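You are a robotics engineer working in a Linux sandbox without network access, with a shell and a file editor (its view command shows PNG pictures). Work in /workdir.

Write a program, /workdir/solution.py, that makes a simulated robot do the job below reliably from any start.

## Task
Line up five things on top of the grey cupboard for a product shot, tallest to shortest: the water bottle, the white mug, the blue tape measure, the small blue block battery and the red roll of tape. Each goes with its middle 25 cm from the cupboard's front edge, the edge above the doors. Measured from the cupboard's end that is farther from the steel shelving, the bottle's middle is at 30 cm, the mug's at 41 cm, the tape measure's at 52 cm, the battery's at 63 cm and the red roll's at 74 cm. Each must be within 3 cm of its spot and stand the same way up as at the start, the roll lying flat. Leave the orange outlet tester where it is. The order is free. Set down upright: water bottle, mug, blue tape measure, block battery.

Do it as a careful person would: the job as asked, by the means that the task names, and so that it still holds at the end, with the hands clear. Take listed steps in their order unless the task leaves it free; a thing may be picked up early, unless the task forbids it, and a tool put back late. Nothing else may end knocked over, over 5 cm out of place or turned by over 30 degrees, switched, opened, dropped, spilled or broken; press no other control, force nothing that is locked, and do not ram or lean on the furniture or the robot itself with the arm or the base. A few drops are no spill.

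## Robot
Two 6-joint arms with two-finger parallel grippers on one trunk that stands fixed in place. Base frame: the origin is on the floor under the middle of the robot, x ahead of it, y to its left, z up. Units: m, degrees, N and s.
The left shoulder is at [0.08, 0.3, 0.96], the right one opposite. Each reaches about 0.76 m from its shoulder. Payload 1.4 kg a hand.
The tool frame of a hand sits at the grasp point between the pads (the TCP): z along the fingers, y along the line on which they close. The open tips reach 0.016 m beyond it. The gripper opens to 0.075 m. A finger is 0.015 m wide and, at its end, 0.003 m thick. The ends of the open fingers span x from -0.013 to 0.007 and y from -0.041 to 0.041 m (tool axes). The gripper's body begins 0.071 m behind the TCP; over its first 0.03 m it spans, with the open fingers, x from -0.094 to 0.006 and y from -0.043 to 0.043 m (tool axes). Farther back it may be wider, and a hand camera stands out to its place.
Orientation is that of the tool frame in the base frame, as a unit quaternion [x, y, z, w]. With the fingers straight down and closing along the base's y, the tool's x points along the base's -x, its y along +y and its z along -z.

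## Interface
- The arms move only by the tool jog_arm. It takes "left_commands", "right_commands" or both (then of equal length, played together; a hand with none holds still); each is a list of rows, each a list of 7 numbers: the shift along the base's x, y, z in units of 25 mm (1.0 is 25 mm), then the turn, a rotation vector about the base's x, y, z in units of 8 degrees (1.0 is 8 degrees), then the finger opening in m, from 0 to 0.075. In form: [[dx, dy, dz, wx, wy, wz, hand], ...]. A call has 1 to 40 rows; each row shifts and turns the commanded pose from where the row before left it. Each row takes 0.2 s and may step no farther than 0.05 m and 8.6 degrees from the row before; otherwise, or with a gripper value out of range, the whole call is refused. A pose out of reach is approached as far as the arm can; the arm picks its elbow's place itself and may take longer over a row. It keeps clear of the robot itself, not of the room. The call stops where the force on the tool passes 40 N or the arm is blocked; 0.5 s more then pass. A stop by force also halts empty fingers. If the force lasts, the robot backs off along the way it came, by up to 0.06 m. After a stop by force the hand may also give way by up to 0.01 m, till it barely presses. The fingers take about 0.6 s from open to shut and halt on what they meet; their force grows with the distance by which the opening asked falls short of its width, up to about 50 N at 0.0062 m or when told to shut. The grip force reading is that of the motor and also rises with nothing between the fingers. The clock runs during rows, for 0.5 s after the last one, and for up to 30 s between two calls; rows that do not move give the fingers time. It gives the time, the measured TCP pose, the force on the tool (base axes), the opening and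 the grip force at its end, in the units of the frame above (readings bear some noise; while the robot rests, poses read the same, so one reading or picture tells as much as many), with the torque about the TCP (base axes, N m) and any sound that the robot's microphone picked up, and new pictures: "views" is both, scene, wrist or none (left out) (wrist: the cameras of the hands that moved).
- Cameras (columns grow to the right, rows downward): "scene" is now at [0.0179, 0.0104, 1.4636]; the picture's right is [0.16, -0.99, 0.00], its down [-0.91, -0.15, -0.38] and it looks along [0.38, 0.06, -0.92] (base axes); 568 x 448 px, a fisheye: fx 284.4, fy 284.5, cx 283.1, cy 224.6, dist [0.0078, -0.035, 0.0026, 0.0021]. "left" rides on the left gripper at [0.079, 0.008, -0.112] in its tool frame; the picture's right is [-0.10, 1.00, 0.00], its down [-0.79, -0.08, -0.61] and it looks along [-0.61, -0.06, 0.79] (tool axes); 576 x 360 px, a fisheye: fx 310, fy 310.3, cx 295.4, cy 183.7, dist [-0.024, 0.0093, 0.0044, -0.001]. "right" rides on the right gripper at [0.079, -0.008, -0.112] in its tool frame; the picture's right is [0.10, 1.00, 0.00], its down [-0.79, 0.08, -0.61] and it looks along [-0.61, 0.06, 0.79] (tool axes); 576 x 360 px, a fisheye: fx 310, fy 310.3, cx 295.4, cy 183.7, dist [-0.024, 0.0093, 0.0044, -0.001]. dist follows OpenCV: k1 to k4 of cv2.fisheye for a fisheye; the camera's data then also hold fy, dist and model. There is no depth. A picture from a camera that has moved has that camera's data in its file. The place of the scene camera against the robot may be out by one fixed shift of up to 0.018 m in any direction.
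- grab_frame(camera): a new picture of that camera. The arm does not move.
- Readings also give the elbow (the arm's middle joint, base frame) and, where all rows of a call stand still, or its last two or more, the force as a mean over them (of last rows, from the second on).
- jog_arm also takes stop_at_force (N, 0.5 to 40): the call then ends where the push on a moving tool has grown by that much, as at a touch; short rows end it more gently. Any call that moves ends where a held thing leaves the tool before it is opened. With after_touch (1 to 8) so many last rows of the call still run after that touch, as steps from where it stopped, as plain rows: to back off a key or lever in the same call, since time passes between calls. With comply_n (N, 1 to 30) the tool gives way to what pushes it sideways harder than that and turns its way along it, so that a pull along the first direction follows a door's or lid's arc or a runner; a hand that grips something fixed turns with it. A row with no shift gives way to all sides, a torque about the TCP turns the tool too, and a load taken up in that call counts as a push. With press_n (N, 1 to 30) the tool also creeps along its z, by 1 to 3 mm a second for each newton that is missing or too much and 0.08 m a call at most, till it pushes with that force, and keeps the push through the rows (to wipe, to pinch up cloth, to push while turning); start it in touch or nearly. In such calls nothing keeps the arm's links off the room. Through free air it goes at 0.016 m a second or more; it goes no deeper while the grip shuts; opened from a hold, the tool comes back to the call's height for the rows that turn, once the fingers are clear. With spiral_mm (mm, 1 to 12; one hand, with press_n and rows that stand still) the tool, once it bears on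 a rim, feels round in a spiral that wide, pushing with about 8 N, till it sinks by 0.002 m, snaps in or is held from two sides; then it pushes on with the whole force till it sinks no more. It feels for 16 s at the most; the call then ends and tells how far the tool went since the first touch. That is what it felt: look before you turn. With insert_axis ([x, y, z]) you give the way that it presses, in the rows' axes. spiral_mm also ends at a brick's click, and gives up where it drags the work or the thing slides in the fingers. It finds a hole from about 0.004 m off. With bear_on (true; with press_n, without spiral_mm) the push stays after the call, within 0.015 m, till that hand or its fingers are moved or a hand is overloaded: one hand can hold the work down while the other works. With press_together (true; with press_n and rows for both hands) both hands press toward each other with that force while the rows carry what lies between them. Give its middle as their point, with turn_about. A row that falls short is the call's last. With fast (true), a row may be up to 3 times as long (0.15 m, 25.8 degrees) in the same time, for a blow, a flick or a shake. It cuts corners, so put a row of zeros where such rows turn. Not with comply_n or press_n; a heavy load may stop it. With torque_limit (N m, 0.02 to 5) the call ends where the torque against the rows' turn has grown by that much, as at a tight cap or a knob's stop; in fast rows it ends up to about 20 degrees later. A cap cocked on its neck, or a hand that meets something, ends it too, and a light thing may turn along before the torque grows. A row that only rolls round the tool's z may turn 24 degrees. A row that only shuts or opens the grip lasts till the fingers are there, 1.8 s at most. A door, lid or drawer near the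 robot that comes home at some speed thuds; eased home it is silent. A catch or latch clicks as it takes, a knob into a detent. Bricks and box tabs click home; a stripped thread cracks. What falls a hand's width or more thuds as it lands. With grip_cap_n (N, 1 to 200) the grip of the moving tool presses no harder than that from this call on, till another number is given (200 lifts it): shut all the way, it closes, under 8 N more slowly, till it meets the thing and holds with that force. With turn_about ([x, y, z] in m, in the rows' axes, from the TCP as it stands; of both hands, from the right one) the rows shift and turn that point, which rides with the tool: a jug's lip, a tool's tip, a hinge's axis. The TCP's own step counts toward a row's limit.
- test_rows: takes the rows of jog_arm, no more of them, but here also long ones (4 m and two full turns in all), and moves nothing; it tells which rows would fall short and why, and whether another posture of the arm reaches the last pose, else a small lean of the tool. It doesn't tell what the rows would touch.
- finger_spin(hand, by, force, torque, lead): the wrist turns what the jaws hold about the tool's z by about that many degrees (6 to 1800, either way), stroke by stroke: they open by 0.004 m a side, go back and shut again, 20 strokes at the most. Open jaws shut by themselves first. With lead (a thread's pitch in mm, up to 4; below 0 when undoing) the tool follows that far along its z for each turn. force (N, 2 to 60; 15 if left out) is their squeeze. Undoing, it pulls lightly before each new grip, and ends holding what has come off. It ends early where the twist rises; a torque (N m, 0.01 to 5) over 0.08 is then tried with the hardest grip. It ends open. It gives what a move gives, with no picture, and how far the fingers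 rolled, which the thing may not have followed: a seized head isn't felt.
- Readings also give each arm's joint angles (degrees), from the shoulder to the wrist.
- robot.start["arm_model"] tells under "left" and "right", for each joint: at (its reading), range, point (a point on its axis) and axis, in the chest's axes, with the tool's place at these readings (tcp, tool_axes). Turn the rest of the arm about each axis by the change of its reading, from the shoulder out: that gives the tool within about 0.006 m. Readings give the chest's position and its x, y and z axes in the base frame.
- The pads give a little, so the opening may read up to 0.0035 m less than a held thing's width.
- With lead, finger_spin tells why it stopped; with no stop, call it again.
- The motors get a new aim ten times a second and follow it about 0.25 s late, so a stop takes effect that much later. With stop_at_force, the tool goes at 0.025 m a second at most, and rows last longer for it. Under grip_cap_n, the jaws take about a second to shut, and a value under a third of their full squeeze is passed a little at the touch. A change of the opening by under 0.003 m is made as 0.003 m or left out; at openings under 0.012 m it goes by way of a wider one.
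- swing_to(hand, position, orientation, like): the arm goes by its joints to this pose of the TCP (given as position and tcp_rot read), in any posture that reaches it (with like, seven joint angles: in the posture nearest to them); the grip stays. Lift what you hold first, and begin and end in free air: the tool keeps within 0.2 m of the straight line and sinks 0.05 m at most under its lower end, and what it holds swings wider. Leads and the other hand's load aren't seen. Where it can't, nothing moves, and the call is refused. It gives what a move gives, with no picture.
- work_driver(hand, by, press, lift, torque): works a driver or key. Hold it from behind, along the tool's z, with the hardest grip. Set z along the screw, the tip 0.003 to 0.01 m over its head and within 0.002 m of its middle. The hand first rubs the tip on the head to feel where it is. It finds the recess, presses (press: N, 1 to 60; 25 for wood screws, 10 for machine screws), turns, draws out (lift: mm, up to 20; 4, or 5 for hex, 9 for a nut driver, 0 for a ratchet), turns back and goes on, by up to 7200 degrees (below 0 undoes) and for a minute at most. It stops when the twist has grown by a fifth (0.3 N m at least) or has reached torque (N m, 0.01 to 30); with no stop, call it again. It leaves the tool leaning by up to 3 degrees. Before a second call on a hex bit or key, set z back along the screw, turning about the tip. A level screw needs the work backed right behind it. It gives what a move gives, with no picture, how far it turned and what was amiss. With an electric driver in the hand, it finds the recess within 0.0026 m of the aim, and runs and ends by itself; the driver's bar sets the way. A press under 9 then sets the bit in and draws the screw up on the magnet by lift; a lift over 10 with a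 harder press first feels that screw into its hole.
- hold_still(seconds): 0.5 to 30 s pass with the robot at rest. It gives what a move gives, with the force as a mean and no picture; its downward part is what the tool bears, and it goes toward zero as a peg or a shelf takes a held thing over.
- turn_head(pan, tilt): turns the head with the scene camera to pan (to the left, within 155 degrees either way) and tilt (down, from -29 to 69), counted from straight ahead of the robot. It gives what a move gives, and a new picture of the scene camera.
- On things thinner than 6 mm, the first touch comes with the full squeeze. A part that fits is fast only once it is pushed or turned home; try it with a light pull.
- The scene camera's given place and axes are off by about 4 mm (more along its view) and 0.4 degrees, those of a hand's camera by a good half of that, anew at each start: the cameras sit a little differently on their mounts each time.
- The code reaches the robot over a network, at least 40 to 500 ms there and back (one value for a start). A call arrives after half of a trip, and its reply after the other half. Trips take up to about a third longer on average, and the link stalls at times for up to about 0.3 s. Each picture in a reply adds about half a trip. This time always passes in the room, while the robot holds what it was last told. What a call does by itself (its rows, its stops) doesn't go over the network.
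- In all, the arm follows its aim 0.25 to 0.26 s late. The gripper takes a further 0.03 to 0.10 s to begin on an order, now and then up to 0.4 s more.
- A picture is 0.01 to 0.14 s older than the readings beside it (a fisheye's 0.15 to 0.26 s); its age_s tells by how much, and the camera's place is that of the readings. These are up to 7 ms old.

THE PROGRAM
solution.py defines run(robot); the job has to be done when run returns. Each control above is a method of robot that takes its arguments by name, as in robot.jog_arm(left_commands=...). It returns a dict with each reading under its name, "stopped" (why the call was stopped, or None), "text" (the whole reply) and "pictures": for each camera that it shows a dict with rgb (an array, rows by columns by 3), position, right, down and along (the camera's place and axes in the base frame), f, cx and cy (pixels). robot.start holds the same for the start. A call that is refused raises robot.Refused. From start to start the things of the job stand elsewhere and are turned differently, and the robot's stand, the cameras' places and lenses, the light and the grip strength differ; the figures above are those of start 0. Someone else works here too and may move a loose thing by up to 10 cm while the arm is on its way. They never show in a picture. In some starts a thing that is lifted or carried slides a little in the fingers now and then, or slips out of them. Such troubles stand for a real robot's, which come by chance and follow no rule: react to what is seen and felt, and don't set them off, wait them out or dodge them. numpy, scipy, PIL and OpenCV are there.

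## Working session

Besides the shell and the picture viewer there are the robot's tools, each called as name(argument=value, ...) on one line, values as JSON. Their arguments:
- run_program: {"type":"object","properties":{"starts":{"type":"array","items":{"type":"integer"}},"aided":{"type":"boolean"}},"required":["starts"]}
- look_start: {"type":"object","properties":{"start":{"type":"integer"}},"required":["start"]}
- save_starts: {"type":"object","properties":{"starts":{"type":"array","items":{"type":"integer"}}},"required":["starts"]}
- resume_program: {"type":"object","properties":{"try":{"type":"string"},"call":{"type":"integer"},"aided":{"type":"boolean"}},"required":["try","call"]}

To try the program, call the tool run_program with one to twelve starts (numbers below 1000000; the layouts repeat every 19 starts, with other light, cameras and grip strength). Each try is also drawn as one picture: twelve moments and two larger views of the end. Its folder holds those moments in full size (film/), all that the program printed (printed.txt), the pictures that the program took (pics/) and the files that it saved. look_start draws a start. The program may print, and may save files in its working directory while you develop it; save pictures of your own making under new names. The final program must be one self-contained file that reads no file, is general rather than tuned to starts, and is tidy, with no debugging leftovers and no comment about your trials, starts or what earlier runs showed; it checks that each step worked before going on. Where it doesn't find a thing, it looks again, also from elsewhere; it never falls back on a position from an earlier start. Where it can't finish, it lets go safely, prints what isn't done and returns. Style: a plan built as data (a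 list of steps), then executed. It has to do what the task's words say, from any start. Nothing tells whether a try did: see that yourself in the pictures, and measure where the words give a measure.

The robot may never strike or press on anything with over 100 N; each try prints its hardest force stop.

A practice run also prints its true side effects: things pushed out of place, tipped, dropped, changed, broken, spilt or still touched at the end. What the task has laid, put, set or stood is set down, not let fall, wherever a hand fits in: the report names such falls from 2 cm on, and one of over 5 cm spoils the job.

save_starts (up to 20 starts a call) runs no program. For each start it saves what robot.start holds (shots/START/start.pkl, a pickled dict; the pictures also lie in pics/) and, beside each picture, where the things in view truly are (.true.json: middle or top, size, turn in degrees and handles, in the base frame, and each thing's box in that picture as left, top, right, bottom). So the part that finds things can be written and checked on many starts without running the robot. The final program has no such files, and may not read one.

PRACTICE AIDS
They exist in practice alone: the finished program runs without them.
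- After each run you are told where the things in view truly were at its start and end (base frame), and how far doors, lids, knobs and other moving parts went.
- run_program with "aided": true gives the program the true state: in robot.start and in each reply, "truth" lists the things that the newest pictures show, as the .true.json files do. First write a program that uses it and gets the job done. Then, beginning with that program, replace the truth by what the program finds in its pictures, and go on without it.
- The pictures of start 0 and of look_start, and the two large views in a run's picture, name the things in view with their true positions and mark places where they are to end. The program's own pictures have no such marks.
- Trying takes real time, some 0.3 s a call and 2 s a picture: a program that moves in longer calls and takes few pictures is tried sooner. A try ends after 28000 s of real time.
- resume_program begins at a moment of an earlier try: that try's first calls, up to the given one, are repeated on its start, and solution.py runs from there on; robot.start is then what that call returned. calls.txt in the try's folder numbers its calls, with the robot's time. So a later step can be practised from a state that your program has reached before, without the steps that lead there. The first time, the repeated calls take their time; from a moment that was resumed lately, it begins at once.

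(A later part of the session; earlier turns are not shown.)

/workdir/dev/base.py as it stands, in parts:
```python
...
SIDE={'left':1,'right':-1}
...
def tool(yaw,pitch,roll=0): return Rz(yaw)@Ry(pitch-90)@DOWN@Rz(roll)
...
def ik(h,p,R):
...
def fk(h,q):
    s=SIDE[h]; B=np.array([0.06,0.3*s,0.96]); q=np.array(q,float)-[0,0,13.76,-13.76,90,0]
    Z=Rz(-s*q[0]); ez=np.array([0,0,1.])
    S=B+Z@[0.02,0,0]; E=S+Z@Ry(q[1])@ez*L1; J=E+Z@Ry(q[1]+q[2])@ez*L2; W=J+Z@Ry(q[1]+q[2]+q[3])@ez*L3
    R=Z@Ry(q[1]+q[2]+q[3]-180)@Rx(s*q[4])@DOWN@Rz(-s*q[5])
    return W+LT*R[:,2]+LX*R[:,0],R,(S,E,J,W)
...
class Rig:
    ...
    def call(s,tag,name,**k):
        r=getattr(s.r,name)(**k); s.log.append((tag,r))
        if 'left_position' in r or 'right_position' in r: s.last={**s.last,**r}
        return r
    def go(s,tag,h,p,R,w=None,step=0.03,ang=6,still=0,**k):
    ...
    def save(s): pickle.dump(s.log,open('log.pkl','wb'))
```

View /workdir/pics/z.png

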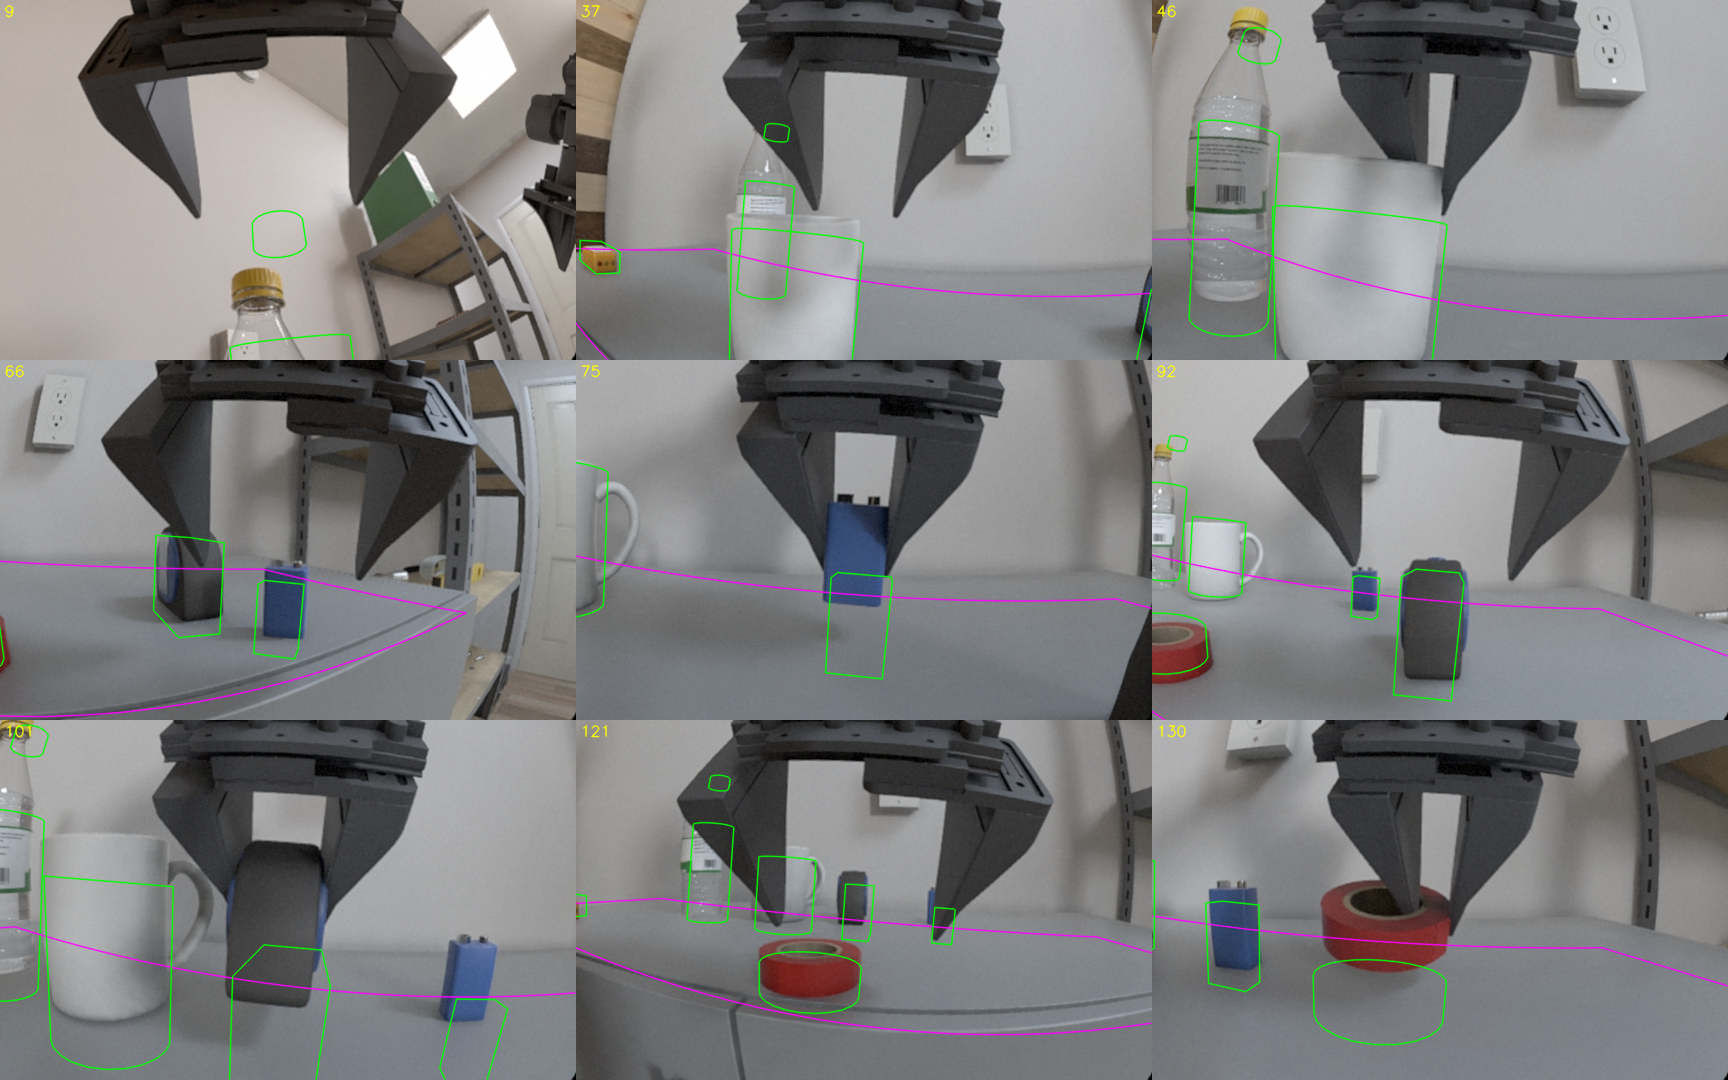

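View /workdir/pics/z2.png

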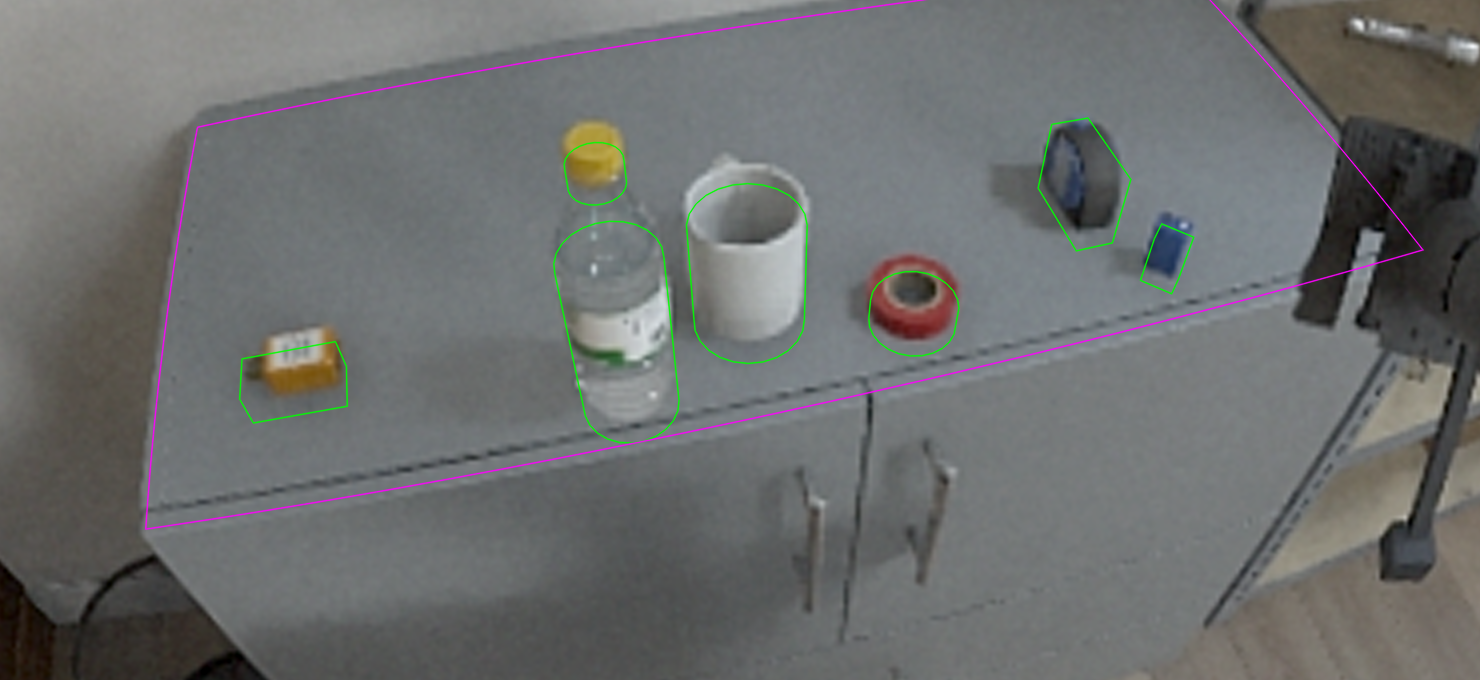

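```bash
cd /workdir/dev; cat > e3.py <<'EOF'
def run(robot):
    g=Rig(robot)
    rng=np.random.default_rng(int(abs(robot.start['head pan, tilt'][0])*10))
    def park(h):
        s=SIDE[h]; g.go('park',h,[0.24,0.43*s,1.05],tool(32*s,45))
    try:
        for h in SIDE:
            g.go('up',h,[0.36,0.3*SIDE[h],0.98],tool(0,80)); park(h)
        g.call('head','turn_head',pan=-12,tilt=45)
        g.call('head','turn_head',pan=-25,tilt=55)
        for h in SIDE:
            s=SIDE[h]
            poses=[((0.36,0.25*s,1.05),-20*s,60),((0.38,0.12*s,1.02),-35*s,45),((0.39,0.3*s,0.95),-5*s if s<0 else -35,40)]
            if s<0: poses+=[((0.38,-0.47,1.0),10,50),((0.55,-0.42,1.02),20,55),((0.62,-0.58,1.01),45,40),((0.69,-0.36,1.04),0,28)]
            else: poses+=[((0.55,0.3,1.0),-45,45),((0.70,0.28,1.0),-40,20)]
            for p,y,t in poses:
                g.go('cal',h,p,tool(y,t),views='wrist',still=2)
            g.go('back',h,[0.4,0.35*s,1.08],tool(0,40)); park(h)
    finally:
        g.save()
EOF
python3 - <<'EOF'
from base import *
for h in SIDE:
    s=SIDE[h]
    poses=[((0.24,0.43*s,1.05),32*s,45),((0.36,0.25*s,1.05),-20*s,60),((0.38,0.12*s,1.02),-35*s,45),((0.39,0.3*s,0.95),-5*s if s<0 else -35,40)]
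    if s<0: poses+=[((0.38,-0.47,1.0),10,50),((0.55,-0.42,1.02),20,55),((0.62,-0.58,1.01),45,40),((0.69,-0.36,1.04),0,28)]
    else: poses+=[((0.55,0.3,1.0),-45,45),((0.70,0.28,1.0),-40,20)]
    for p,y,t in poses:
        q,sl=ik(h,np.array(p),tool(y,t));print(h,p,q.round(0),round(sl,3),fk(h,q)[2][3].round(2),(p+tool(y,t)@[.079,0,-.112]).round(3))
EOF
```

```text
left (0.24, 0.43, 1.05) [-38. -41. 123.  52.  86.  -4.] 0.218 [0.17 0.38 1.2 ] [0.125 0.358 1.073]
left (0.36, 0.25, 1.05) [  8.  -9.  99.  61.  84. -11.] 0.137 [0.32 0.27 1.22] [0.243 0.293 1.107]
left (0.38, 0.12, 1.02) [ 28.  -9. 113.  32.  85.  -5.] 0.182 [0.31 0.17 1.17] [0.269 0.197 1.043]
left (0.39, 0.3, 0.95) [-13. -12. 132.  21.  55. -35.] 0.249 [0.31 0.36 1.09] [0.278 0.378 0.961]
left (0.55, 0.3, 1.0) [ -8.  28.  72.  50.  56. -43.] 0.064 [0.49 0.36 1.15] [0.454 0.396 1.023]
left (0.7, 0.28, 1.0) [ -8.  49.  55.  15.  46. -21.] 0.033 [0.59 0.37 1.1 ] [0.599 0.365 0.964]
right (0.24, -0.43, 1.05) [-38. -41. 123.  52.  86.  -4.] 0.218 [ 0.17 -0.38  1.2 ] [ 0.125 -0.358  1.073]
right (0.36, -0.25, 1.05) [  8.  -9.  99.  61.  84. -11.] 0.137 [ 0.32 -0.27  1.22] [ 0.243 -0.293  1.107]
right (0.38, -0.12, 1.02) [ 28.  -9. 113.  32.  85.  -5.] 0.182 [ 0.31 -0.17  1.17] [ 0.269 -0.197  1.043]
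right (0.39, -0.3, 0.95) [ -2. -19. 139.  10.  85.  -5.] 0.28 [ 0.29 -0.31  1.09] [ 0.254 -0.312  0.961]
right (0.38, -0.47, 1.0) [-36.  -0. 105.  45.  62. -39.] 0.155 [ 0.31 -0.48  1.16] [ 0.25  -0.493  1.035]
right (0.55, -0.42, 1.02) [-18.  37.  49.  65.  69. -33.] 0.024 [ 0.49 -0.44  1.18] [ 0.429 -0.464  1.066]
right (0.62, -0.58, 1.01) [-36.  65.  14.  90.  41. -75.] -0.11 [ 0.47 -0.59  1.1 ] [ 0.523 -0.677  1.021]
right (0.69, -0.36, 1.04) [-7. 41. 56. 22. 84. -3.] 0.035 [ 0.56 -0.36  1.16] [ 0.554 -0.36   1.023]
```

```bash
cd /workdir/dev; sed -i 's/((0.62,-0.58,1.01),45,40)/((0.62,-0.5,1.025),15,33)/' e3.py; cat base.py e3.py > ../solution.py
```

```text
(no output)
```

run_program(starts=[1,2,3,4,5,6,7,8,9,10,11,12], aided=true)

```text
start 1: the program ran to its end; ended at 47 s after 22 calls; force stops 0; side effects: none; picture: runs/005_start1/film.png
truly, at the start (base frame, m): water bottle middle [0.57, 0.071, 0.986], turned -78.0 degrees; gear cupboard top top [0.683, -0.15, 0.88], turned -90.0 degrees; mug middle [0.556, -0.072, 0.927], turned 0.0 degrees; tape measure middle [0.591, -0.328, 0.913], turned 0.0 degrees; block battery middle [0.69, -0.445, 0.904], turned -35.0 degrees; insulating tape middle [0.492, -0.24, 0.889], turned -180.0 degrees; outlet tester middle [0.56, 0.234, 0.894], turned 0.0 degrees; right gear cupboard door middle [0.457, -0.399, 0.68], turned to 0.0 degrees (shut 0.0, open 108.0); left gear cupboard door middle [0.457, 0.099, 0.68], turned to 0.0 degrees (shut 0.0, open 108.0); lid middle [0.57, 0.071, 1.09], turned -78.0 degrees
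truly, at the end (base frame, m): water bottle middle [0.57, 0.071, 0.986], turned -78.0 degrees; gear cupboard top top [0.683, -0.15, 0.88], turned -90.0 degrees; mug middle [0.556, -0.072, 0.927], turned 0.0 degrees; tape measure middle [0.591, -0.328, 0.913], turned 0.0 degrees; block battery middle [0.69, -0.445, 0.904], turned -35.0 degrees; insulating tape middle [0.492, -0.24, 0.889], turned -180.0 degrees; outlet tester middle [0.56, 0.234, 0.894], turned 0.0 degrees; right gear cupboard door middle [0.457, -0.399, 0.68], turned to 0.0 degrees (shut 0.0, open 108.0)
truly, parts that move: right gear cupboard door turns from 0 (shut) to 108 (open) degrees: 0 at the start, 0 to 0 on the way, 0 at the end; left gear cupboard door turns from 0 (shut) to 108 (open) degrees: 0 at the start, 0 to 0 on the way, 0 at the end
075 0.1 q [-12.7, -12.2, 0.0, 131.4, 21.7, 55.9, -35.1] slack 0.249 None
cal left t 19.2 cmd [0.55 0.3  1.  ] [-45.  45.   0.] err [-2.9  1.1  2.2] [ 0.6 -0.   0.2] F [-6.2, -0.5, -1.8] w 0.075 0.1 q [-8.2, 27.0, 0.0, 72.5, 49.3, 55.8, -43.0] slack 0.064 None
cal left t 21.4 cmd [0.7  0.28 1.  ] [-40.  20.  -0.] err [-2.7  2.4  2.2] [0.4 0.2 0.2] F [-7.6, -0.8, -0.9] w 0.075 0.1 q [-7.7, 48.0, 0.0, 55.8, 14.7, 46.4, -20.7] slack 0.033 None
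back left t 24.3 cmd [0.4  0.35 1.08] [ 0. 40.  0.] err [ 2.8 -1.7  1.7] [-0.4 -0.8  0.4] F [4.7, 1.2, 2.9] w 0.075 0.1 q [-11.4, -16.8, 0.0, 107.8, 38.8, 80.8, -8.0] slack 0.164 None
park left t 26.2 cmd [0.24 0.43 1.05] [32. 45. -0.] err [1.8 1.2 3.8] [ 0.2 -0.7  0.4] F [0.1, 1.9, 4.6] w 0.075 0.1 q [-38.0, -40.5, 0.0, 122.7, 52.2, 85.8, -4.4] slack 0.218 None
cal right t 29.0 cmd [ 0.36 -0.25  1.05] [20. 60. -0.] err [-0.7 -1.2 -0.6] [-0.7  0.1 -0.1] F [-2.4, 0.3, -3.6] w 0.075 0.1 q [7.6, -9.3, 0.0, 99.5, 60.4, 84.2, -10.4] slack 0.137 None
cal right t 31.0 cmd [ 0.38 -0.12  1.02] [35. 45. -0.] err [-0.2 -0.5  4.2] [ 0.2 -0.3  0.2] F [0.2, -1.4, 1.7] w 0.075 0.0 q [27.4, -9.7, 0.0, 112.5, 32.2, 84.5, -5.3] slack 0.182 None
cal right t 33.5 cmd [ 0.39 -0.3   0.95] [ 5. 40.  0.] err [-1.1  0.6  0.7] [-0.1  0.4  0.1] F [2.2, -0.2, 2.0] w 0.075 0.1 q [-1.9, -19.4, 0.0, 139.0, 10.9, 84.8, -4.4] slack 0.280 None
cal right t 35.7 cmd [ 0.38 -0.47  1.  ] [10. 50.  0.] err [-2.3  1.2  0.4] [-0.2  0.1  0.3] F [-2.0, 2.3, -2.8] w 0.075 0.1 q [-36.4, -0.8, 0.0, 105.4, 45.4, 62.5, -38.4] slack 0.155 None
cal right t 37.9 cmd [ 0.55 -0.42  1.02] [20. 55.  0.] err [-1.7 -0.4  5.4] [ 0.2 -0.6 -0.2] F [-1.4, -0.6, 0.7] w 0.075 0.1 q [-18.1, 36.6, 0.0, 49.0, 65.0, 68.9, -32.8] slack 0.024 None
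cal right t 39.7 cmd [ 0.62  -0.5    1.025] [15. 33.  0.] err [-3.   0.8  3.1] [-0.3  0.3 -0.7] F [-6.1, 3.1, -2.6] w 0.075 0.0 q [-27.1, 42.4, 0.0, 49.8, 39.3, 56.1, -26.9] slack 0.025 None
cal right t 41.9 cmd [ 0.69 -0.36  1.04] [ 0. 28.  0.] err [-3.4  1.7  1.4] [0.4 0.2 0.1] F [-3.6, 0.2, -0.7] w 0.075 0.0 q [-6.8, 39.7, 0.0, 57.0, 21.7, 83.6, -3.3] slack 0.035 None
back right t 44.5 cmd [ 0.4  -0.35  1.08] [ 0. 40.  0.] err [ 3.5 -0.7  3.5] [-0.4 -0.6  0.1] F [3.4, -0.2, 3.0] w 0.075 0.0 q [-11.7, -16.4, 0.0, 107.0, 39.3, 81.3, -7.1] slack 0.164 None
park right t 46.5 cmd [ 0.24 -0.43  1.05] [-32.  45.   0.] err [ 1.8 -1.4  3.7] [-0.5 -0.5 -0.2] F [2.7, -0.5, 3.2] w 0.075 0.1 q [-37.9, -40.3, 0.0, 122.5, 52.3, 86.2, -4.0] slack 0.218 None

start 2: the program ran to its end; ended at 52 s after 22 calls; force stops 0; side effects: none; picture: runs/005_start2/film.png
truly, at the start (base frame, m): water bottle middle [0.586, 0.054, 0.986], turned 158.0 degrees; gear cupboard top top [0.683, -0.15, 0.88], turned -90.0 degrees; mug middle [0.616, -0.15, 0.927], turned 0.0 degrees; tape measure middle [0.656, -0.336, 0.913], turned 0.0 degrees; insulating tape middle [0.495, -0.215, 0.889], turned 91.0 degrees; outlet tester middle [0.56, 0.234, 0.894], turned 0.0 degrees; right gear cupboard door middle [0.457, -0.399, 0.68], turned to 0.0 degrees (shut 0.0, open 108.0); left gear cupboard door middle [0.457, 0.099, 0.68], turned to 0.0 degrees (shut 0.0, open 108.0); lid middle [0.586, 0.054, 1.09], turned 158.0 degrees
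truly, at the end (base frame, m): water bottle middle [0.586, 0.054, 0.986], turned 158.0 degrees; gear cupboard top top [0.683, -0.15, 0.88], turned -90.0 degrees; mug middle [0.616, -0.15, 0.927], turned 0.0 degrees; tape measure middle [0.656, -0.336, 0.913], turned 0.0 degrees; block battery middle [0.524, -0.364, 0.904], turned 63.0 degrees; insulating tape middle [0.495, -0.215, 0.889], turned 91.0 degrees; outlet tester middle [0.56, 0.234, 0.894], turned 0.0 degrees; right gear cupboard door middle [0.457, -0.399, 0.68], turned to 0.0 degrees (shut 0.0, open 108.0)
truly, parts that move: right gear cupboard door turns from 0 (shut) to 108 (open) degrees: 0 at the start, 0 to 0 on the way, 0 at the end; left gear cupboard door turns from 0 (shut) to 108 (open) degrees: 0 at the start, 0 to 0 on the way, 0 at the end
5 0.1 q [-12.6, -12.2, 0.0, 131.3, 21.9, 56.1, -35.1] slack 0.249 None
cal left t 21.3 cmd [0.55 0.3  1.  ] [-45.  45.   0.] err [-1.6  1.7  1.7] [0.9 0.  0.5] F [-6.2, -0.2, -3.1] w 0.075 0.1 q [-8.2, 27.1, 0.0, 72.4, 49.1, 56.0, -42.9] slack 0.064 None
cal left t 23.8 cmd [0.7  0.28 1.  ] [-40.  20.  -0.] err [-1.9  3.3  0.9] [0.7 0.2 0.2] F [-7.5, 0.0, -1.5] w 0.075 0.1 q [-7.7, 48.2, 0.0, 55.7, 14.6, 46.7, -20.7] slack 0.033 None
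back left t 26.9 cmd [0.4  0.35 1.08] [ 0. 40.  0.] err [ 2.3 -0.3  2.2] [-0.6 -0.6  0.1] F [-1.1, -0.6, -0.2] w 0.075 0.0 q [-11.9, -16.5, 0.0, 107.3, 39.4, 80.4, -8.1] slack 0.164 None
park left t 29.1 cmd [0.24 0.43 1.05] [32. 45. -0.] err [1.8 1.  3.7] [-0.  -0.6  0.1] F [2.1, -0.4, 3.2] w 0.075 0.1 q [-38.3, -40.4, 0.0, 122.7, 52.3, 85.4, -4.5] slack 0.218 None
cal right t 32.0 cmd [ 0.36 -0.25  1.05] [20. 60. -0.] err [-1.4 -2.1  0. ] [-1.2 -0.1 -0.6] F [-3.0, -1.5, -2.1] w 0.075 0.0 q [7.5, -9.4, 0.0, 99.4, 60.5, 84.3, -10.4] slack 0.137 None
cal right t 34.3 cmd [ 0.38 -0.12  1.02] [35. 45. -0.] err [-0.5 -0.3  5.5] [-0.1 -0.6 -0.1] F [-0.7, 0.0, 1.6] w 0.075 0.0 q [27.6, -9.9, 0.0, 112.5, 32.1, 84.8, -5.2] slack 0.182 None
cal right t 37.1 cmd [ 0.39 -0.3   0.95] [ 5. 40.  0.] err [-0.7 -0.2  2.3] [-0.3  0.2 -0.4] F [1.8, 0.3, 3.1] w 0.075 0.1 q [-2.1, -19.5, 0.0, 138.8, 11.1, 84.7, -4.8] slack 0.280 None
cal right t 39.6 cmd [ 0.38 -0.47  1.  ] [10. 50.  0.] err [-2.7  2.4 -0.2] [-0.7 -0.1 -0.3] F [-3.1, 4.1, -2.0] w 0.075 0.1 q [-36.2, -1.4, 0.0, 106.2, 44.7, 62.6, -38.3] slack 0.155 None
cal right t 42.1 cmd [ 0.55 -0.42  1.02] [20. 55.  0.] err [-1.8  0.5  2.3] [-0.1 -0.4 -0.3] F [-7.9, 2.3, -4.1] w 0.075 0.1 q [-18.0, 36.2, 0.0, 50.4, 64.0, 69.1, -32.7] slack 0.024 None
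cal right t 44.2 cmd [ 0.62  -0.5    1.025] [15. 33.  0.] err [-4.2  0.8  0.9] [ 0.1  0.8 -0.2] F [-6.7, 4.1, -2.2] w 0.075 0.1 q [-27.1, 42.7, 0.0, 49.5, 39.9, 56.0, -27.0] slack 0.025 None
cal right t 46.8 cmd [ 0.69 -0.36  1.04] [ 0. 28.  0.] err [-3.2  1.7  6.7] [ 0.2 -0.3 -0.4] F [-7.2, 0.8, -2.0] w 0.075 0.0 q [-6.7, 39.5, 0.0, 56.6, 21.8, 83.8, -3.7] slack 0.035 None
back right t 49.7 cmd [ 0.4  -0.35  1.08] [ 0. 40.  0.] err [ 3.9 -0.8  2.1] [-0.3 -0.6  0.1] F [3.8, -0.3, 3.7] w 0.075 0.0 q [-11.6, -16.3, 0.0, 107.2, 39.1, 81.4, -7.2] slack 0.164 None
park right t 51.8 cmd [ 0.24 -0.43  1.05] [-32.  45.   0.] err [ 2.1 -0.4  2. ] [-0.2 -0.8 -0.3] F [1.7, 0.1, 2.6] w 0.075 0.0 q [-37.7, -40.8, 0.0, 123.3, 51.8, 86.1, -4.2] slack 0.218 None

start 3: the program ran to its end; ended at 50 s after 22 calls; force stops 0; side effects: none; picture: runs/005_start3/film.png
truly, at the start (base frame, m): water bottle middle [0.528, -0.067, 0.986], turned -42.0 degrees; gear cupboard top top [0.683, -0.2, 0.88], turned -90.0 degrees; mug middle [0.659, -0.108, 0.927], turned 0.0 degrees; tape measure middle [0.609, -0.415, 0.913], turned 0.0 degrees; block battery middle [0.691, -0.462, 0.904], turned 50.0 degrees; insulating tape middle [0.523, -0.201, 0.889], turned -49.0 degrees; outlet tester middle [0.56, 0.184, 0.894], turned 0.0 degrees; right gear cupboard door middle [0.457, -0.449, 0.68], turned to 0.0 degrees (shut 0.0, open 108.0); left gear cupboard door middle [0.457, 0.049, 0.68], turned to 0.0 degrees (shut 0.0, open 108.0); lid middle [0.528, -0.067, 1.09], turned -42.0 degrees
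truly, at the end (base frame, m): water bottle middle [0.528, -0.067, 0.986], turned -42.0 degrees; gear cupboard top top [0.683, -0.2, 0.88], turned -90.0 degrees; mug middle [0.659, -0.108, 0.927], turned 0.0 degrees; tape measure middle [0.609, -0.415, 0.913], turned 0.0 degrees; block battery middle [0.691, -0.462, 0.904], turned 50.0 degrees; insulating tape middle [0.523, -0.201, 0.889], turned -49.0 degrees; outlet tester middle [0.56, 0.184, 0.894], turned 0.0 degrees; right gear cupboard door middle [0.457, -0.449, 0.68], turned to 0.0 degrees (shut 0.0, open 108.0)
truly, parts that move: right gear cupboard door turns from 0 (shut) to 108 (open) degrees: 0 at the start, 0 to 0 on the way, 0 at the end; left gear cupboard door turns from 0 (shut) to 108 (open) degrees: 0 at the start, 0 to 0 on the way, 0 at the end
2.2, -12.6, 0.0, 131.5, 21.9, 56.1, -34.6] slack 0.249 None
cal left t 20.6 cmd [0.55 0.3  1.  ] [-45.  45.   0.] err [-2.2  2.9  4.3] [ 0.9 -0.2  0.5] F [-6.2, -0.9, -2.4] w 0.0749 0.1 q [-8.5, 26.8, 0.0, 72.4, 49.3, 55.7, -43.1] slack 0.064 None
cal left t 23.0 cmd [0.7  0.28 1.  ] [-40.  20.  -0.] err [-1.1  1.1  4.2] [0.4 0.  0.3] F [-8.1, -1.9, -1.9] w 0.0749 0.1 q [-7.6, 48.3, 0.0, 55.1, 14.9, 46.5, -20.6] slack 0.033 None
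back left t 26.1 cmd [0.4  0.35 1.08] [ 0. 40.  0.] err [ 3.6 -2.2  4.6] [-0.5 -0.4 -0. ] F [4.5, 1.3, 3.8] w 0.0749 0.1 q [-11.3, -16.2, 0.0, 106.5, 39.9, 81.0, -7.6] slack 0.164 None
park left t 28.3 cmd [0.24 0.43 1.05] [32. 45. -0.] err [ 2.9 -0.4  1.7] [-0.1 -0.7  0.1] F [1.8, -0.7, 1.2] w 0.0749 0.1 q [-37.5, -40.7, 0.0, 123.3, 51.8, 86.0, -4.1] slack 0.218 None
cal right t 31.2 cmd [ 0.36 -0.25  1.05] [20. 60. -0.] err [-0.2 -2.3 -0.3] [-1.2  0.1 -0.6] F [-3.6, -1.8, -3.7] w 0.0749 0.0 q [7.5, -9.2, 0.0, 99.2, 60.5, 84.4, -10.4] slack 0.137 None
cal right t 33.4 cmd [ 0.38 -0.12  1.02] [35. 45. -0.] err [0.3 0.5 0.8] [ 0.2 -0.4  0. ] F [-0.3, -1.3, 1.0] w 0.0749 0.1 q [27.6, -9.6, 0.0, 113.2, 31.2, 84.7, -5.3] slack 0.182 None
cal right t 36.1 cmd [ 0.39 -0.3   0.95] [ 5. 40.  0.] err [1.2 1.5 5.9] [-0.6 -0.1 -0.4] F [1.2, 0.0, 1.7] w 0.0749 0.1 q [-1.5, -19.5, 0.0, 138.2, 11.4, 85.4, -4.2] slack 0.280 None
cal right t 38.5 cmd [ 0.38 -0.47  1.  ] [10. 50.  0.] err [-1.1  1.  -1.1] [-0.8 -0.2 -0.6] F [-0.9, 1.9, -1.6] w 0.0749 0.0 q [-36.3, -1.0, 0.0, 106.1, 44.3, 62.6, -38.4] slack 0.155 None
cal right t 40.9 cmd [ 0.55 -0.42  1.02] [20. 55.  0.] err [-2.6  0.1  5. ] [ 0.3 -0.6  0. ] F [-6.7, 2.6, -3.4] w 0.0749 0.1 q [-18.1, 36.3, 0.0, 49.5, 64.9, 68.7, -32.9] slack 0.024 None
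cal right t 42.9 cmd [ 0.62  -0.5    1.025] [15. 33.  0.] err [-1.9  0.2  8.5] [-0.7 -0.2 -1.1] F [-0.6, 0.7, 2.1] w 0.0749 0.0 q [-27.1, 42.2, 0.0, 49.3, 39.1, 56.2, -26.6] slack 0.025 None
cal right t 45.4 cmd [ 0.69 -0.36  1.04] [ 0. 28.  0.] err [-4.7  0.7  4.7] [ 0.4 -0.3  0. ] F [-6.4, 1.5, -1.8] w 0.0749 0.2 q [-6.8, 39.1, 0.0, 57.6, 21.2, 83.6, -3.4] slack 0.035 None
back right t 48.3 cmd [ 0.4  -0.35  1.08] [ 0. 40.  0.] err [ 2.4 -0.4  0.2] [-0.1 -0.3 -0.1] F [2.9, -0.1, 2.5] w 0.0749 0.1 q [-11.6, -16.4, 0.0, 107.6, 39.1, 81.2, -7.5] slack 0.164 None
park right t 50.4 cmd [ 0.24 -0.43  1.05] [-32.  45.   0.] err [ 1.7 -1.6  2.4] [-0.5 -0.7 -0.1] F [2.1, 1.6, 0.2] w 0.0749 0.3 q [-38.1, -40.5, 0.0, 123.1, 51.9, 86.1, -4.0] slack 0.218 None

start 4: the program ran to its end; ended at 49 s after 22 calls; force stops 0; side effects: none; picture: runs/005_start4/film.png
truly, at the start (base frame, m): water bottle middle [0.662, 0.091, 0.986], turned -107.0 degrees; gear cupboard top top [0.683, -0.2, 0.88], turned -90.0 degrees; mug middle [0.692, -0.156, 0.927], turned 0.0 degrees; tape measure middle [0.629, -0.384, 0.913], turned 0.0 degrees; block battery middle [0.553, -0.428, 0.904], turned 82.0 degrees; insulating tape middle [0.583, -0.19, 0.889], turned 8.0 degrees; outlet tester middle [0.56, 0.184, 0.894], turned 0.0 degrees; right gear cupboard door middle [0.457, -0.449, 0.68], turned to 0.0 degrees (shut 0.0, open 108.0); left gear cupboard door middle [0.457, 0.049, 0.68], turned to 0.0 degrees (shut 0.0, open 108.0); lid middle [0.662, 0.091, 1.09], turned -107.0 degrees
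truly, at the end (base frame, m): water bottle middle [0.662, 0.091, 0.986], turned -107.0 degrees; gear cupboard top top [0.683, -0.2, 0.88], turned -90.0 degrees; mug middle [0.692, -0.156, 0.927], turned 0.0 degrees; tape measure middle [0.629, -0.384, 0.913], turned 0.0 degrees; block battery middle [0.553, -0.428, 0.904], turned 82.0 degrees; insulating tape middle [0.583, -0.19, 0.889], turned 8.0 degrees; right gear cupboard door middle [0.457, -0.449, 0.68], turned to 0.0 degrees (shut 0.0, open 108.0); outlet tester middle [0.56, 0.184, 0.894], turned 0.0 degrees
truly, parts that move: right gear cupboard door turns from 0 (shut) to 108 (open) degrees: 0 at the start, 0 to 0 on the way, 0 at the end; left gear cupboard door turns from 0 (shut) to 108 (open) degrees: 0 at the start, 0 to 0 on the way, 0 at the end
 0.0 q [-12.4, -12.1, 0.0, 131.7, 21.3, 56.1, -34.6] slack 0.249 None
cal left t 20.1 cmd [0.55 0.3  1.  ] [-45.  45.   0.] err [-1.1  0.4  1.9] [ 0.9 -0.1  0.6] F [-6.0, -0.9, -2.2] w 0.075 0.0 q [-8.1, 27.0, 0.0, 72.6, 48.7, 56.0, -42.8] slack 0.064 None
cal left t 22.4 cmd [0.7  0.28 1.  ] [-40.  20.  -0.] err [-2.2  1.8  5.4] [0.4 0.1 0.4] F [-1.9, 0.6, 1.0] w 0.075 0.0 q [-7.7, 47.9, 0.0, 55.5, 14.8, 46.4, -20.7] slack 0.033 None
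back left t 25.4 cmd [0.4  0.35 1.08] [ 0. 40.  0.] err [ 1.7 -1.3  2.2] [-0.5 -0.4 -0.1] F [2.3, -0.3, 0.0] w 0.075 0.1 q [-11.6, -16.6, 0.0, 107.3, 39.6, 80.8, -7.7] slack 0.164 None
park left t 27.4 cmd [0.24 0.43 1.05] [32. 45. -0.] err [ 0.1 -1.   4.6] [ 0.4 -0.6  0.3] F [1.6, -1.8, -0.5] w 0.075 0.1 q [-37.7, -40.9, 0.0, 122.6, 52.8, 86.2, -4.0] slack 0.218 None
cal right t 30.3 cmd [ 0.36 -0.25  1.05] [20. 60. -0.] err [-1.  -2.1 -1.5] [-0.9 -0.3 -0.1] F [-2.0, -2.1, -2.8] w 0.075 0.1 q [7.3, -9.7, 0.0, 100.1, 59.8, 84.1, -10.3] slack 0.137 None
cal right t 32.4 cmd [ 0.38 -0.12  1.02] [35. 45. -0.] err [-0.5 -1.6  4.2] [ 0.2 -0.4  0.1] F [0.6, -2.0, 1.2] w 0.075 0.0 q [27.3, -9.9, 0.0, 112.7, 32.1, 84.5, -5.4] slack 0.182 None
cal right t 35.0 cmd [ 0.39 -0.3   0.95] [ 5. 40.  0.] err [-1.3  0.5  0.7] [ 0.1  0.5 -0.2] F [0.3, 1.6, 1.4] w 0.075 0.0 q [-2.0, -19.3, 0.0, 138.9, 11.2, 84.6, -4.8] slack 0.280 None
cal right t 37.3 cmd [ 0.38 -0.47  1.  ] [10. 50.  0.] err [-2.8  1.9 -0.7] [-0.1  0.4 -0.1] F [-1.3, 2.9, -1.9] w 0.075 0.0 q [-36.2, -0.8, 0.0, 105.6, 45.4, 62.7, -38.8] slack 0.155 None
cal right t 39.6 cmd [ 0.55 -0.42  1.02] [20. 55.  0.] err [-1.6 -1.2  4.7] [-0.2 -0.5 -0.5] F [-0.2, -0.2, -0.4] w 0.075 0.0 q [-18.2, 36.7, 0.0, 48.9, 65.0, 69.1, -32.9] slack 0.024 None
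cal right t 41.6 cmd [ 0.62  -0.5    1.025] [15. 33.  0.] err [-4.6  0.3  5.9] [-0.5  0.  -1. ] F [-0.1, 0.2, 1.9] w 0.075 0.2 q [-27.2, 41.7, 0.0, 50.7, 38.7, 56.0, -27.0] slack 0.025 None
cal right t 44.0 cmd [ 0.69 -0.36  1.04] [ 0. 28.  0.] err [-2.1 -0.2  3.8] [ 0.3 -0.3 -0.3] F [-3.4, 0.2, -0.4] w 0.075 0.1 q [-6.9, 39.8, 0.0, 56.7, 21.3, 83.6, -3.6] slack 0.035 None
back right t 46.7 cmd [ 0.4  -0.35  1.08] [ 0. 40.  0.] err [2.1 1.8 1.5] [-0.4 -0.6 -0.1] F [3.4, 0.5, 2.0] w 0.075 0.1 q [-11.1, -16.8, 0.0, 107.8, 39.0, 81.8, -7.0] slack 0.164 None
park right t 48.8 cmd [ 0.24 -0.43  1.05] [-32.  45.   0.] err [ 2.1 -1.8  2.2] [-0.2 -0.4 -0.3] F [2.3, 1.6, 0.9] w 0.075 0.1 q [-38.1, -40.2, 0.0, 122.9, 52.0, 85.9, -4.3] slack 0.218 None

start 5: the program ran to its end; ended at 50 s after 22 calls; force stops 0; side effects: none; picture: runs/005_start5/film.png
truly, at the start (base frame, m): water bottle middle [0.658, 0.081, 0.986], turned 76.0 degrees; gear cupboard top top [0.683, -0.2, 0.88], turned -90.0 degrees; mug middle [0.665, -0.189, 0.927], turned 0.0 degrees; tape measure middle [0.665, -0.348, 0.913], turned 0.0 degrees; block battery middle [0.496, -0.425, 0.904], turned 167.0 degrees; insulating tape middle [0.534, -0.261, 0.889], turned -84.0 degrees; outlet tester middle [0.56, 0.184, 0.894], turned 0.0 degrees; right gear cupboard door middle [0.457, -0.449, 0.68], turned to 0.0 degrees (shut 0.0, open 108.0); left gear cupboard door middle [0.457, 0.049, 0.68], turned to 0.0 degrees (shut 0.0, open 108.0); lid middle [0.658, 0.081, 1.09], turned 76.0 degrees
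truly, at the end (base frame, m): water bottle middle [0.658, 0.081, 0.986], turned 76.0 degrees; mug middle [0.665, -0.189, 0.927], turned 0.0 degrees; tape measure middle [0.665, -0.348, 0.913], turned 0.0 degrees; block battery middle [0.496, -0.425, 0.904], turned 167.0 degrees; insulating tape middle [0.534, -0.261, 0.889], turned -84.0 degrees; right gear cupboard door middle [0.457, -0.449, 0.68], turned to 0.0 degrees (shut 0.0, open 108.0); outlet tester middle [0.56, 0.184, 0.894], turned 0.0 degrees
truly, parts that move: right gear cupboard door turns from 0 (shut) to 108 (open) degrees: 0 at the start, 0 to 0 on the way, 0 at the end; left gear cupboard door turns from 0 (shut) to 108 (open) degrees: 0 at the start, 0 to 0 on the way, 0 at the end
w 0.075 0.0 q [-12.8, -12.4, 0.0, 131.5, 22.1, 55.9, -35.5] slack 0.249 None
cal left t 20.8 cmd [0.55 0.3  1.  ] [-45.  45.   0.] err [-1.4  3.9  3. ] [ 1.  -0.1  0.5] F [-6.3, -1.2, -2.8] w 0.075 0.2 q [-8.5, 27.1, 0.0, 72.1, 49.3, 55.8, -43.1] slack 0.064 None
cal left t 23.1 cmd [0.7  0.28 1.  ] [-40.  20.  -0.] err [-1.2  1.7  4.2] [0.8 0.1 0.7] F [-7.4, -1.6, 0.1] w 0.075 0.1 q [-7.6, 48.1, 0.0, 55.4, 14.7, 46.8, -20.9] slack 0.033 None
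back left t 26.1 cmd [0.4  0.35 1.08] [ 0. 40.  0.] err [ 2.2 -1.   3. ] [-0.2 -0.4  0.5] F [3.7, 0.5, 2.0] w 0.075 0.1 q [-11.5, -16.5, 0.0, 107.1, 39.7, 81.0, -7.9] slack 0.164 None
park left t 28.2 cmd [0.24 0.43 1.05] [32. 45. -0.] err [1.4 0.6 6.2] [ 0.4 -0.5  0.7] F [1.7, -1.2, 1.2] w 0.075 0.0 q [-37.7, -40.3, 0.0, 122.1, 52.9, 86.2, -4.4] slack 0.218 None
cal right t 31.1 cmd [ 0.36 -0.25  1.05] [20. 60. -0.] err [-2.5 -1.7 -2.3] [-0.7  0.  -0.2] F [-3.2, -0.1, -2.5] w 0.075 0.0 q [7.5, -9.8, 0.0, 100.3, 60.1, 84.1, -10.5] slack 0.137 None
cal right t 33.2 cmd [ 0.38 -0.12  1.02] [35. 45. -0.] err [ 0.3 -0.5  2. ] [-0.1 -0.3 -0.1] F [0.4, -1.5, 1.2] w 0.075 0.1 q [27.5, -9.6, 0.0, 112.9, 31.7, 84.8, -5.3] slack 0.182 None
cal right t 35.8 cmd [ 0.39 -0.3   0.95] [ 5. 40.  0.] err [0.6 1.2 0.5] [-0.1  0.3 -0.3] F [2.2, 0.1, 1.5] w 0.075 0.0 q [-1.8, -19.0, 0.0, 138.9, 10.6, 84.9, -4.6] slack 0.280 None
cal right t 38.1 cmd [ 0.38 -0.47  1.  ] [10. 50.  0.] err [-1.8  0.7  0.2] [-0.1  0.1 -0.1] F [-1.2, 3.6, -2.7] w 0.075 0.0 q [-36.4, -0.6, 0.0, 105.2, 45.4, 62.4, -38.9] slack 0.155 None
cal right t 40.5 cmd [ 0.55 -0.42  1.02] [20. 55.  0.] err [-1.1 -0.8  2.4] [-0.2 -0.4 -0.5] F [-8.4, 2.5, -4.8] w 0.075 0.1 q [-18.1, 36.7, 0.0, 49.5, 64.5, 69.1, -32.9] slack 0.024 None
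cal right t 42.5 cmd [ 0.62  -0.5    1.025] [15. 33.  0.] err [-2.8  1.   1.4] [ 0.   0.4 -0.5] F [0.5, 1.1, 0.0] w 0.075 0.0 q [-27.1, 42.4, 0.0, 50.1, 38.9, 56.1, -26.9] slack 0.025 None
cal right t 44.9 cmd [ 0.69 -0.36  1.04] [ 0. 28.  0.] err [-5.7  0.5  0.4] [0.7 0.3 0.2] F [-5.2, -0.2, -1.1] w 0.075 0.0 q [-7.0, 39.1, 0.0, 58.2, 21.2, 83.3, -3.5] slack 0.035 None
back right t 47.6 cmd [ 0.4  -0.35  1.08] [ 0. 40.  0.] err [ 0.9 -1.5 -3.3] [-0.2 -0.4  0.2] F [4.6, -1.1, 3.9] w 0.075 0.1 q [-12.0, -17.0, 0.0, 108.9, 38.3, 81.0, -7.4] slack 0.164 None
park right t 49.7 cmd [ 0.24 -0.43  1.05] [-32.  45.   0.] err [ 1.6 -0.4 -0.5] [ 0.1 -0.7 -0.1] F [2.5, 1.6, 3.3] w 0.075 0.0 q [-38.1, -40.9, 0.0, 123.9, 51.5, 85.6, -4.3] slack 0.218 None

start 6: the program ran to its end; ended at 49 s after 22 calls; force stops 0; side effects: none; picture: runs/005_start6/film.png
truly, at the start (base frame, m): water bottle middle [0.657, -0.018, 0.986], turned 16.0 degrees; gear cupboard top top [0.683, -0.15, 0.88], turned -90.0 degrees; mug middle [0.677, -0.165, 0.927], turned 0.0 degrees; tape measure middle [0.509, -0.385, 0.913], turned 0.0 degrees; block battery middle [0.614, -0.414, 0.904], turned 60.0 degrees; insulating tape middle [0.554, -0.209, 0.889], turned -88.0 degrees; outlet tester middle [0.56, 0.234, 0.894], turned 0.0 degrees; right gear cupboard door middle [0.457, -0.399, 0.68], turned to 0.0 degrees (shut 0.0, open 108.0); left gear cupboard door middle [0.457, 0.099, 0.68], turned to 0.0 degrees (shut 0.0, open 108.0); lid middle [0.657, -0.018, 1.09], turned 16.0 degrees
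truly, at the end (base frame, m): water bottle middle [0.657, -0.018, 0.986], turned 16.0 degrees; gear cupboard top top [0.683, -0.15, 0.88], turned -90.0 degrees; mug middle [0.677, -0.165, 0.927], turned 0.0 degrees; tape measure middle [0.509, -0.385, 0.913], turned 0.0 degrees; block battery middle [0.614, -0.414, 0.904], turned 60.0 degrees; insulating tape middle [0.554, -0.209, 0.889], turned -88.0 degrees; outlet tester middle [0.56, 0.234, 0.894], turned 0.0 degrees; right gear cupboard door middle [0.457, -0.399, 0.68], turned to 0.0 degrees (shut 0.0, open 108.0)
truly, parts that move: right gear cupboard door turns from 0 (shut) to 108 (open) degrees: 0 at the start, 0 to 0 on the way, 0 at the end; left gear cupboard door turns from 0 (shut) to 108 (open) degrees: 0 at the start, 0 to 0 on the way, 0 at the end
 0.0 q [-12.7, -12.2, 0.0, 131.3, 21.8, 55.8, -35.2] slack 0.249 None
cal left t 20.2 cmd [0.55 0.3  1.  ] [-45.  45.   0.] err [-2.1  0.3  2.9] [ 0.6 -0.2  0. ] F [-6.0, -0.1, -3.8] w 0.075 0.0 q [-8.1, 27.0, 0.0, 72.5, 49.0, 55.8, -42.6] slack 0.064 None
cal left t 22.5 cmd [0.7  0.28 1.  ] [-40.  20.  -0.] err [-1.8  2.9  3.3] [0.8 0.3 0.5] F [-7.5, -1.0, -1.0] w 0.075 0.0 q [-7.7, 48.0, 0.0, 55.6, 14.8, 46.8, -20.9] slack 0.033 None
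back left t 25.5 cmd [0.4  0.35 1.08] [ 0. 40.  0.] err [ 2.1 -1.7  2.1] [-0.4 -0.4  0.4] F [2.3, -0.9, 0.6] w 0.075 0.0 q [-11.4, -16.6, 0.0, 107.3, 39.5, 80.9, -8.0] slack 0.164 None
park left t 27.6 cmd [0.24 0.43 1.05] [32. 45. -0.] err [1.8 1.8 3.9] [ 0.3 -0.6  0.1] F [2.9, -0.5, 1.5] w 0.075 0.0 q [-38.2, -40.3, 0.0, 122.7, 52.2, 85.8, -4.3] slack 0.218 None
cal right t 30.5 cmd [ 0.36 -0.25  1.05] [20. 60. -0.] err [-0.8 -0.4 -0.6] [-1.  -0.1 -0.4] F [-2.1, -0.5, -2.5] w 0.075 0.2 q [7.8, -9.4, 0.0, 99.6, 60.1, 84.4, -10.1] slack 0.137 None
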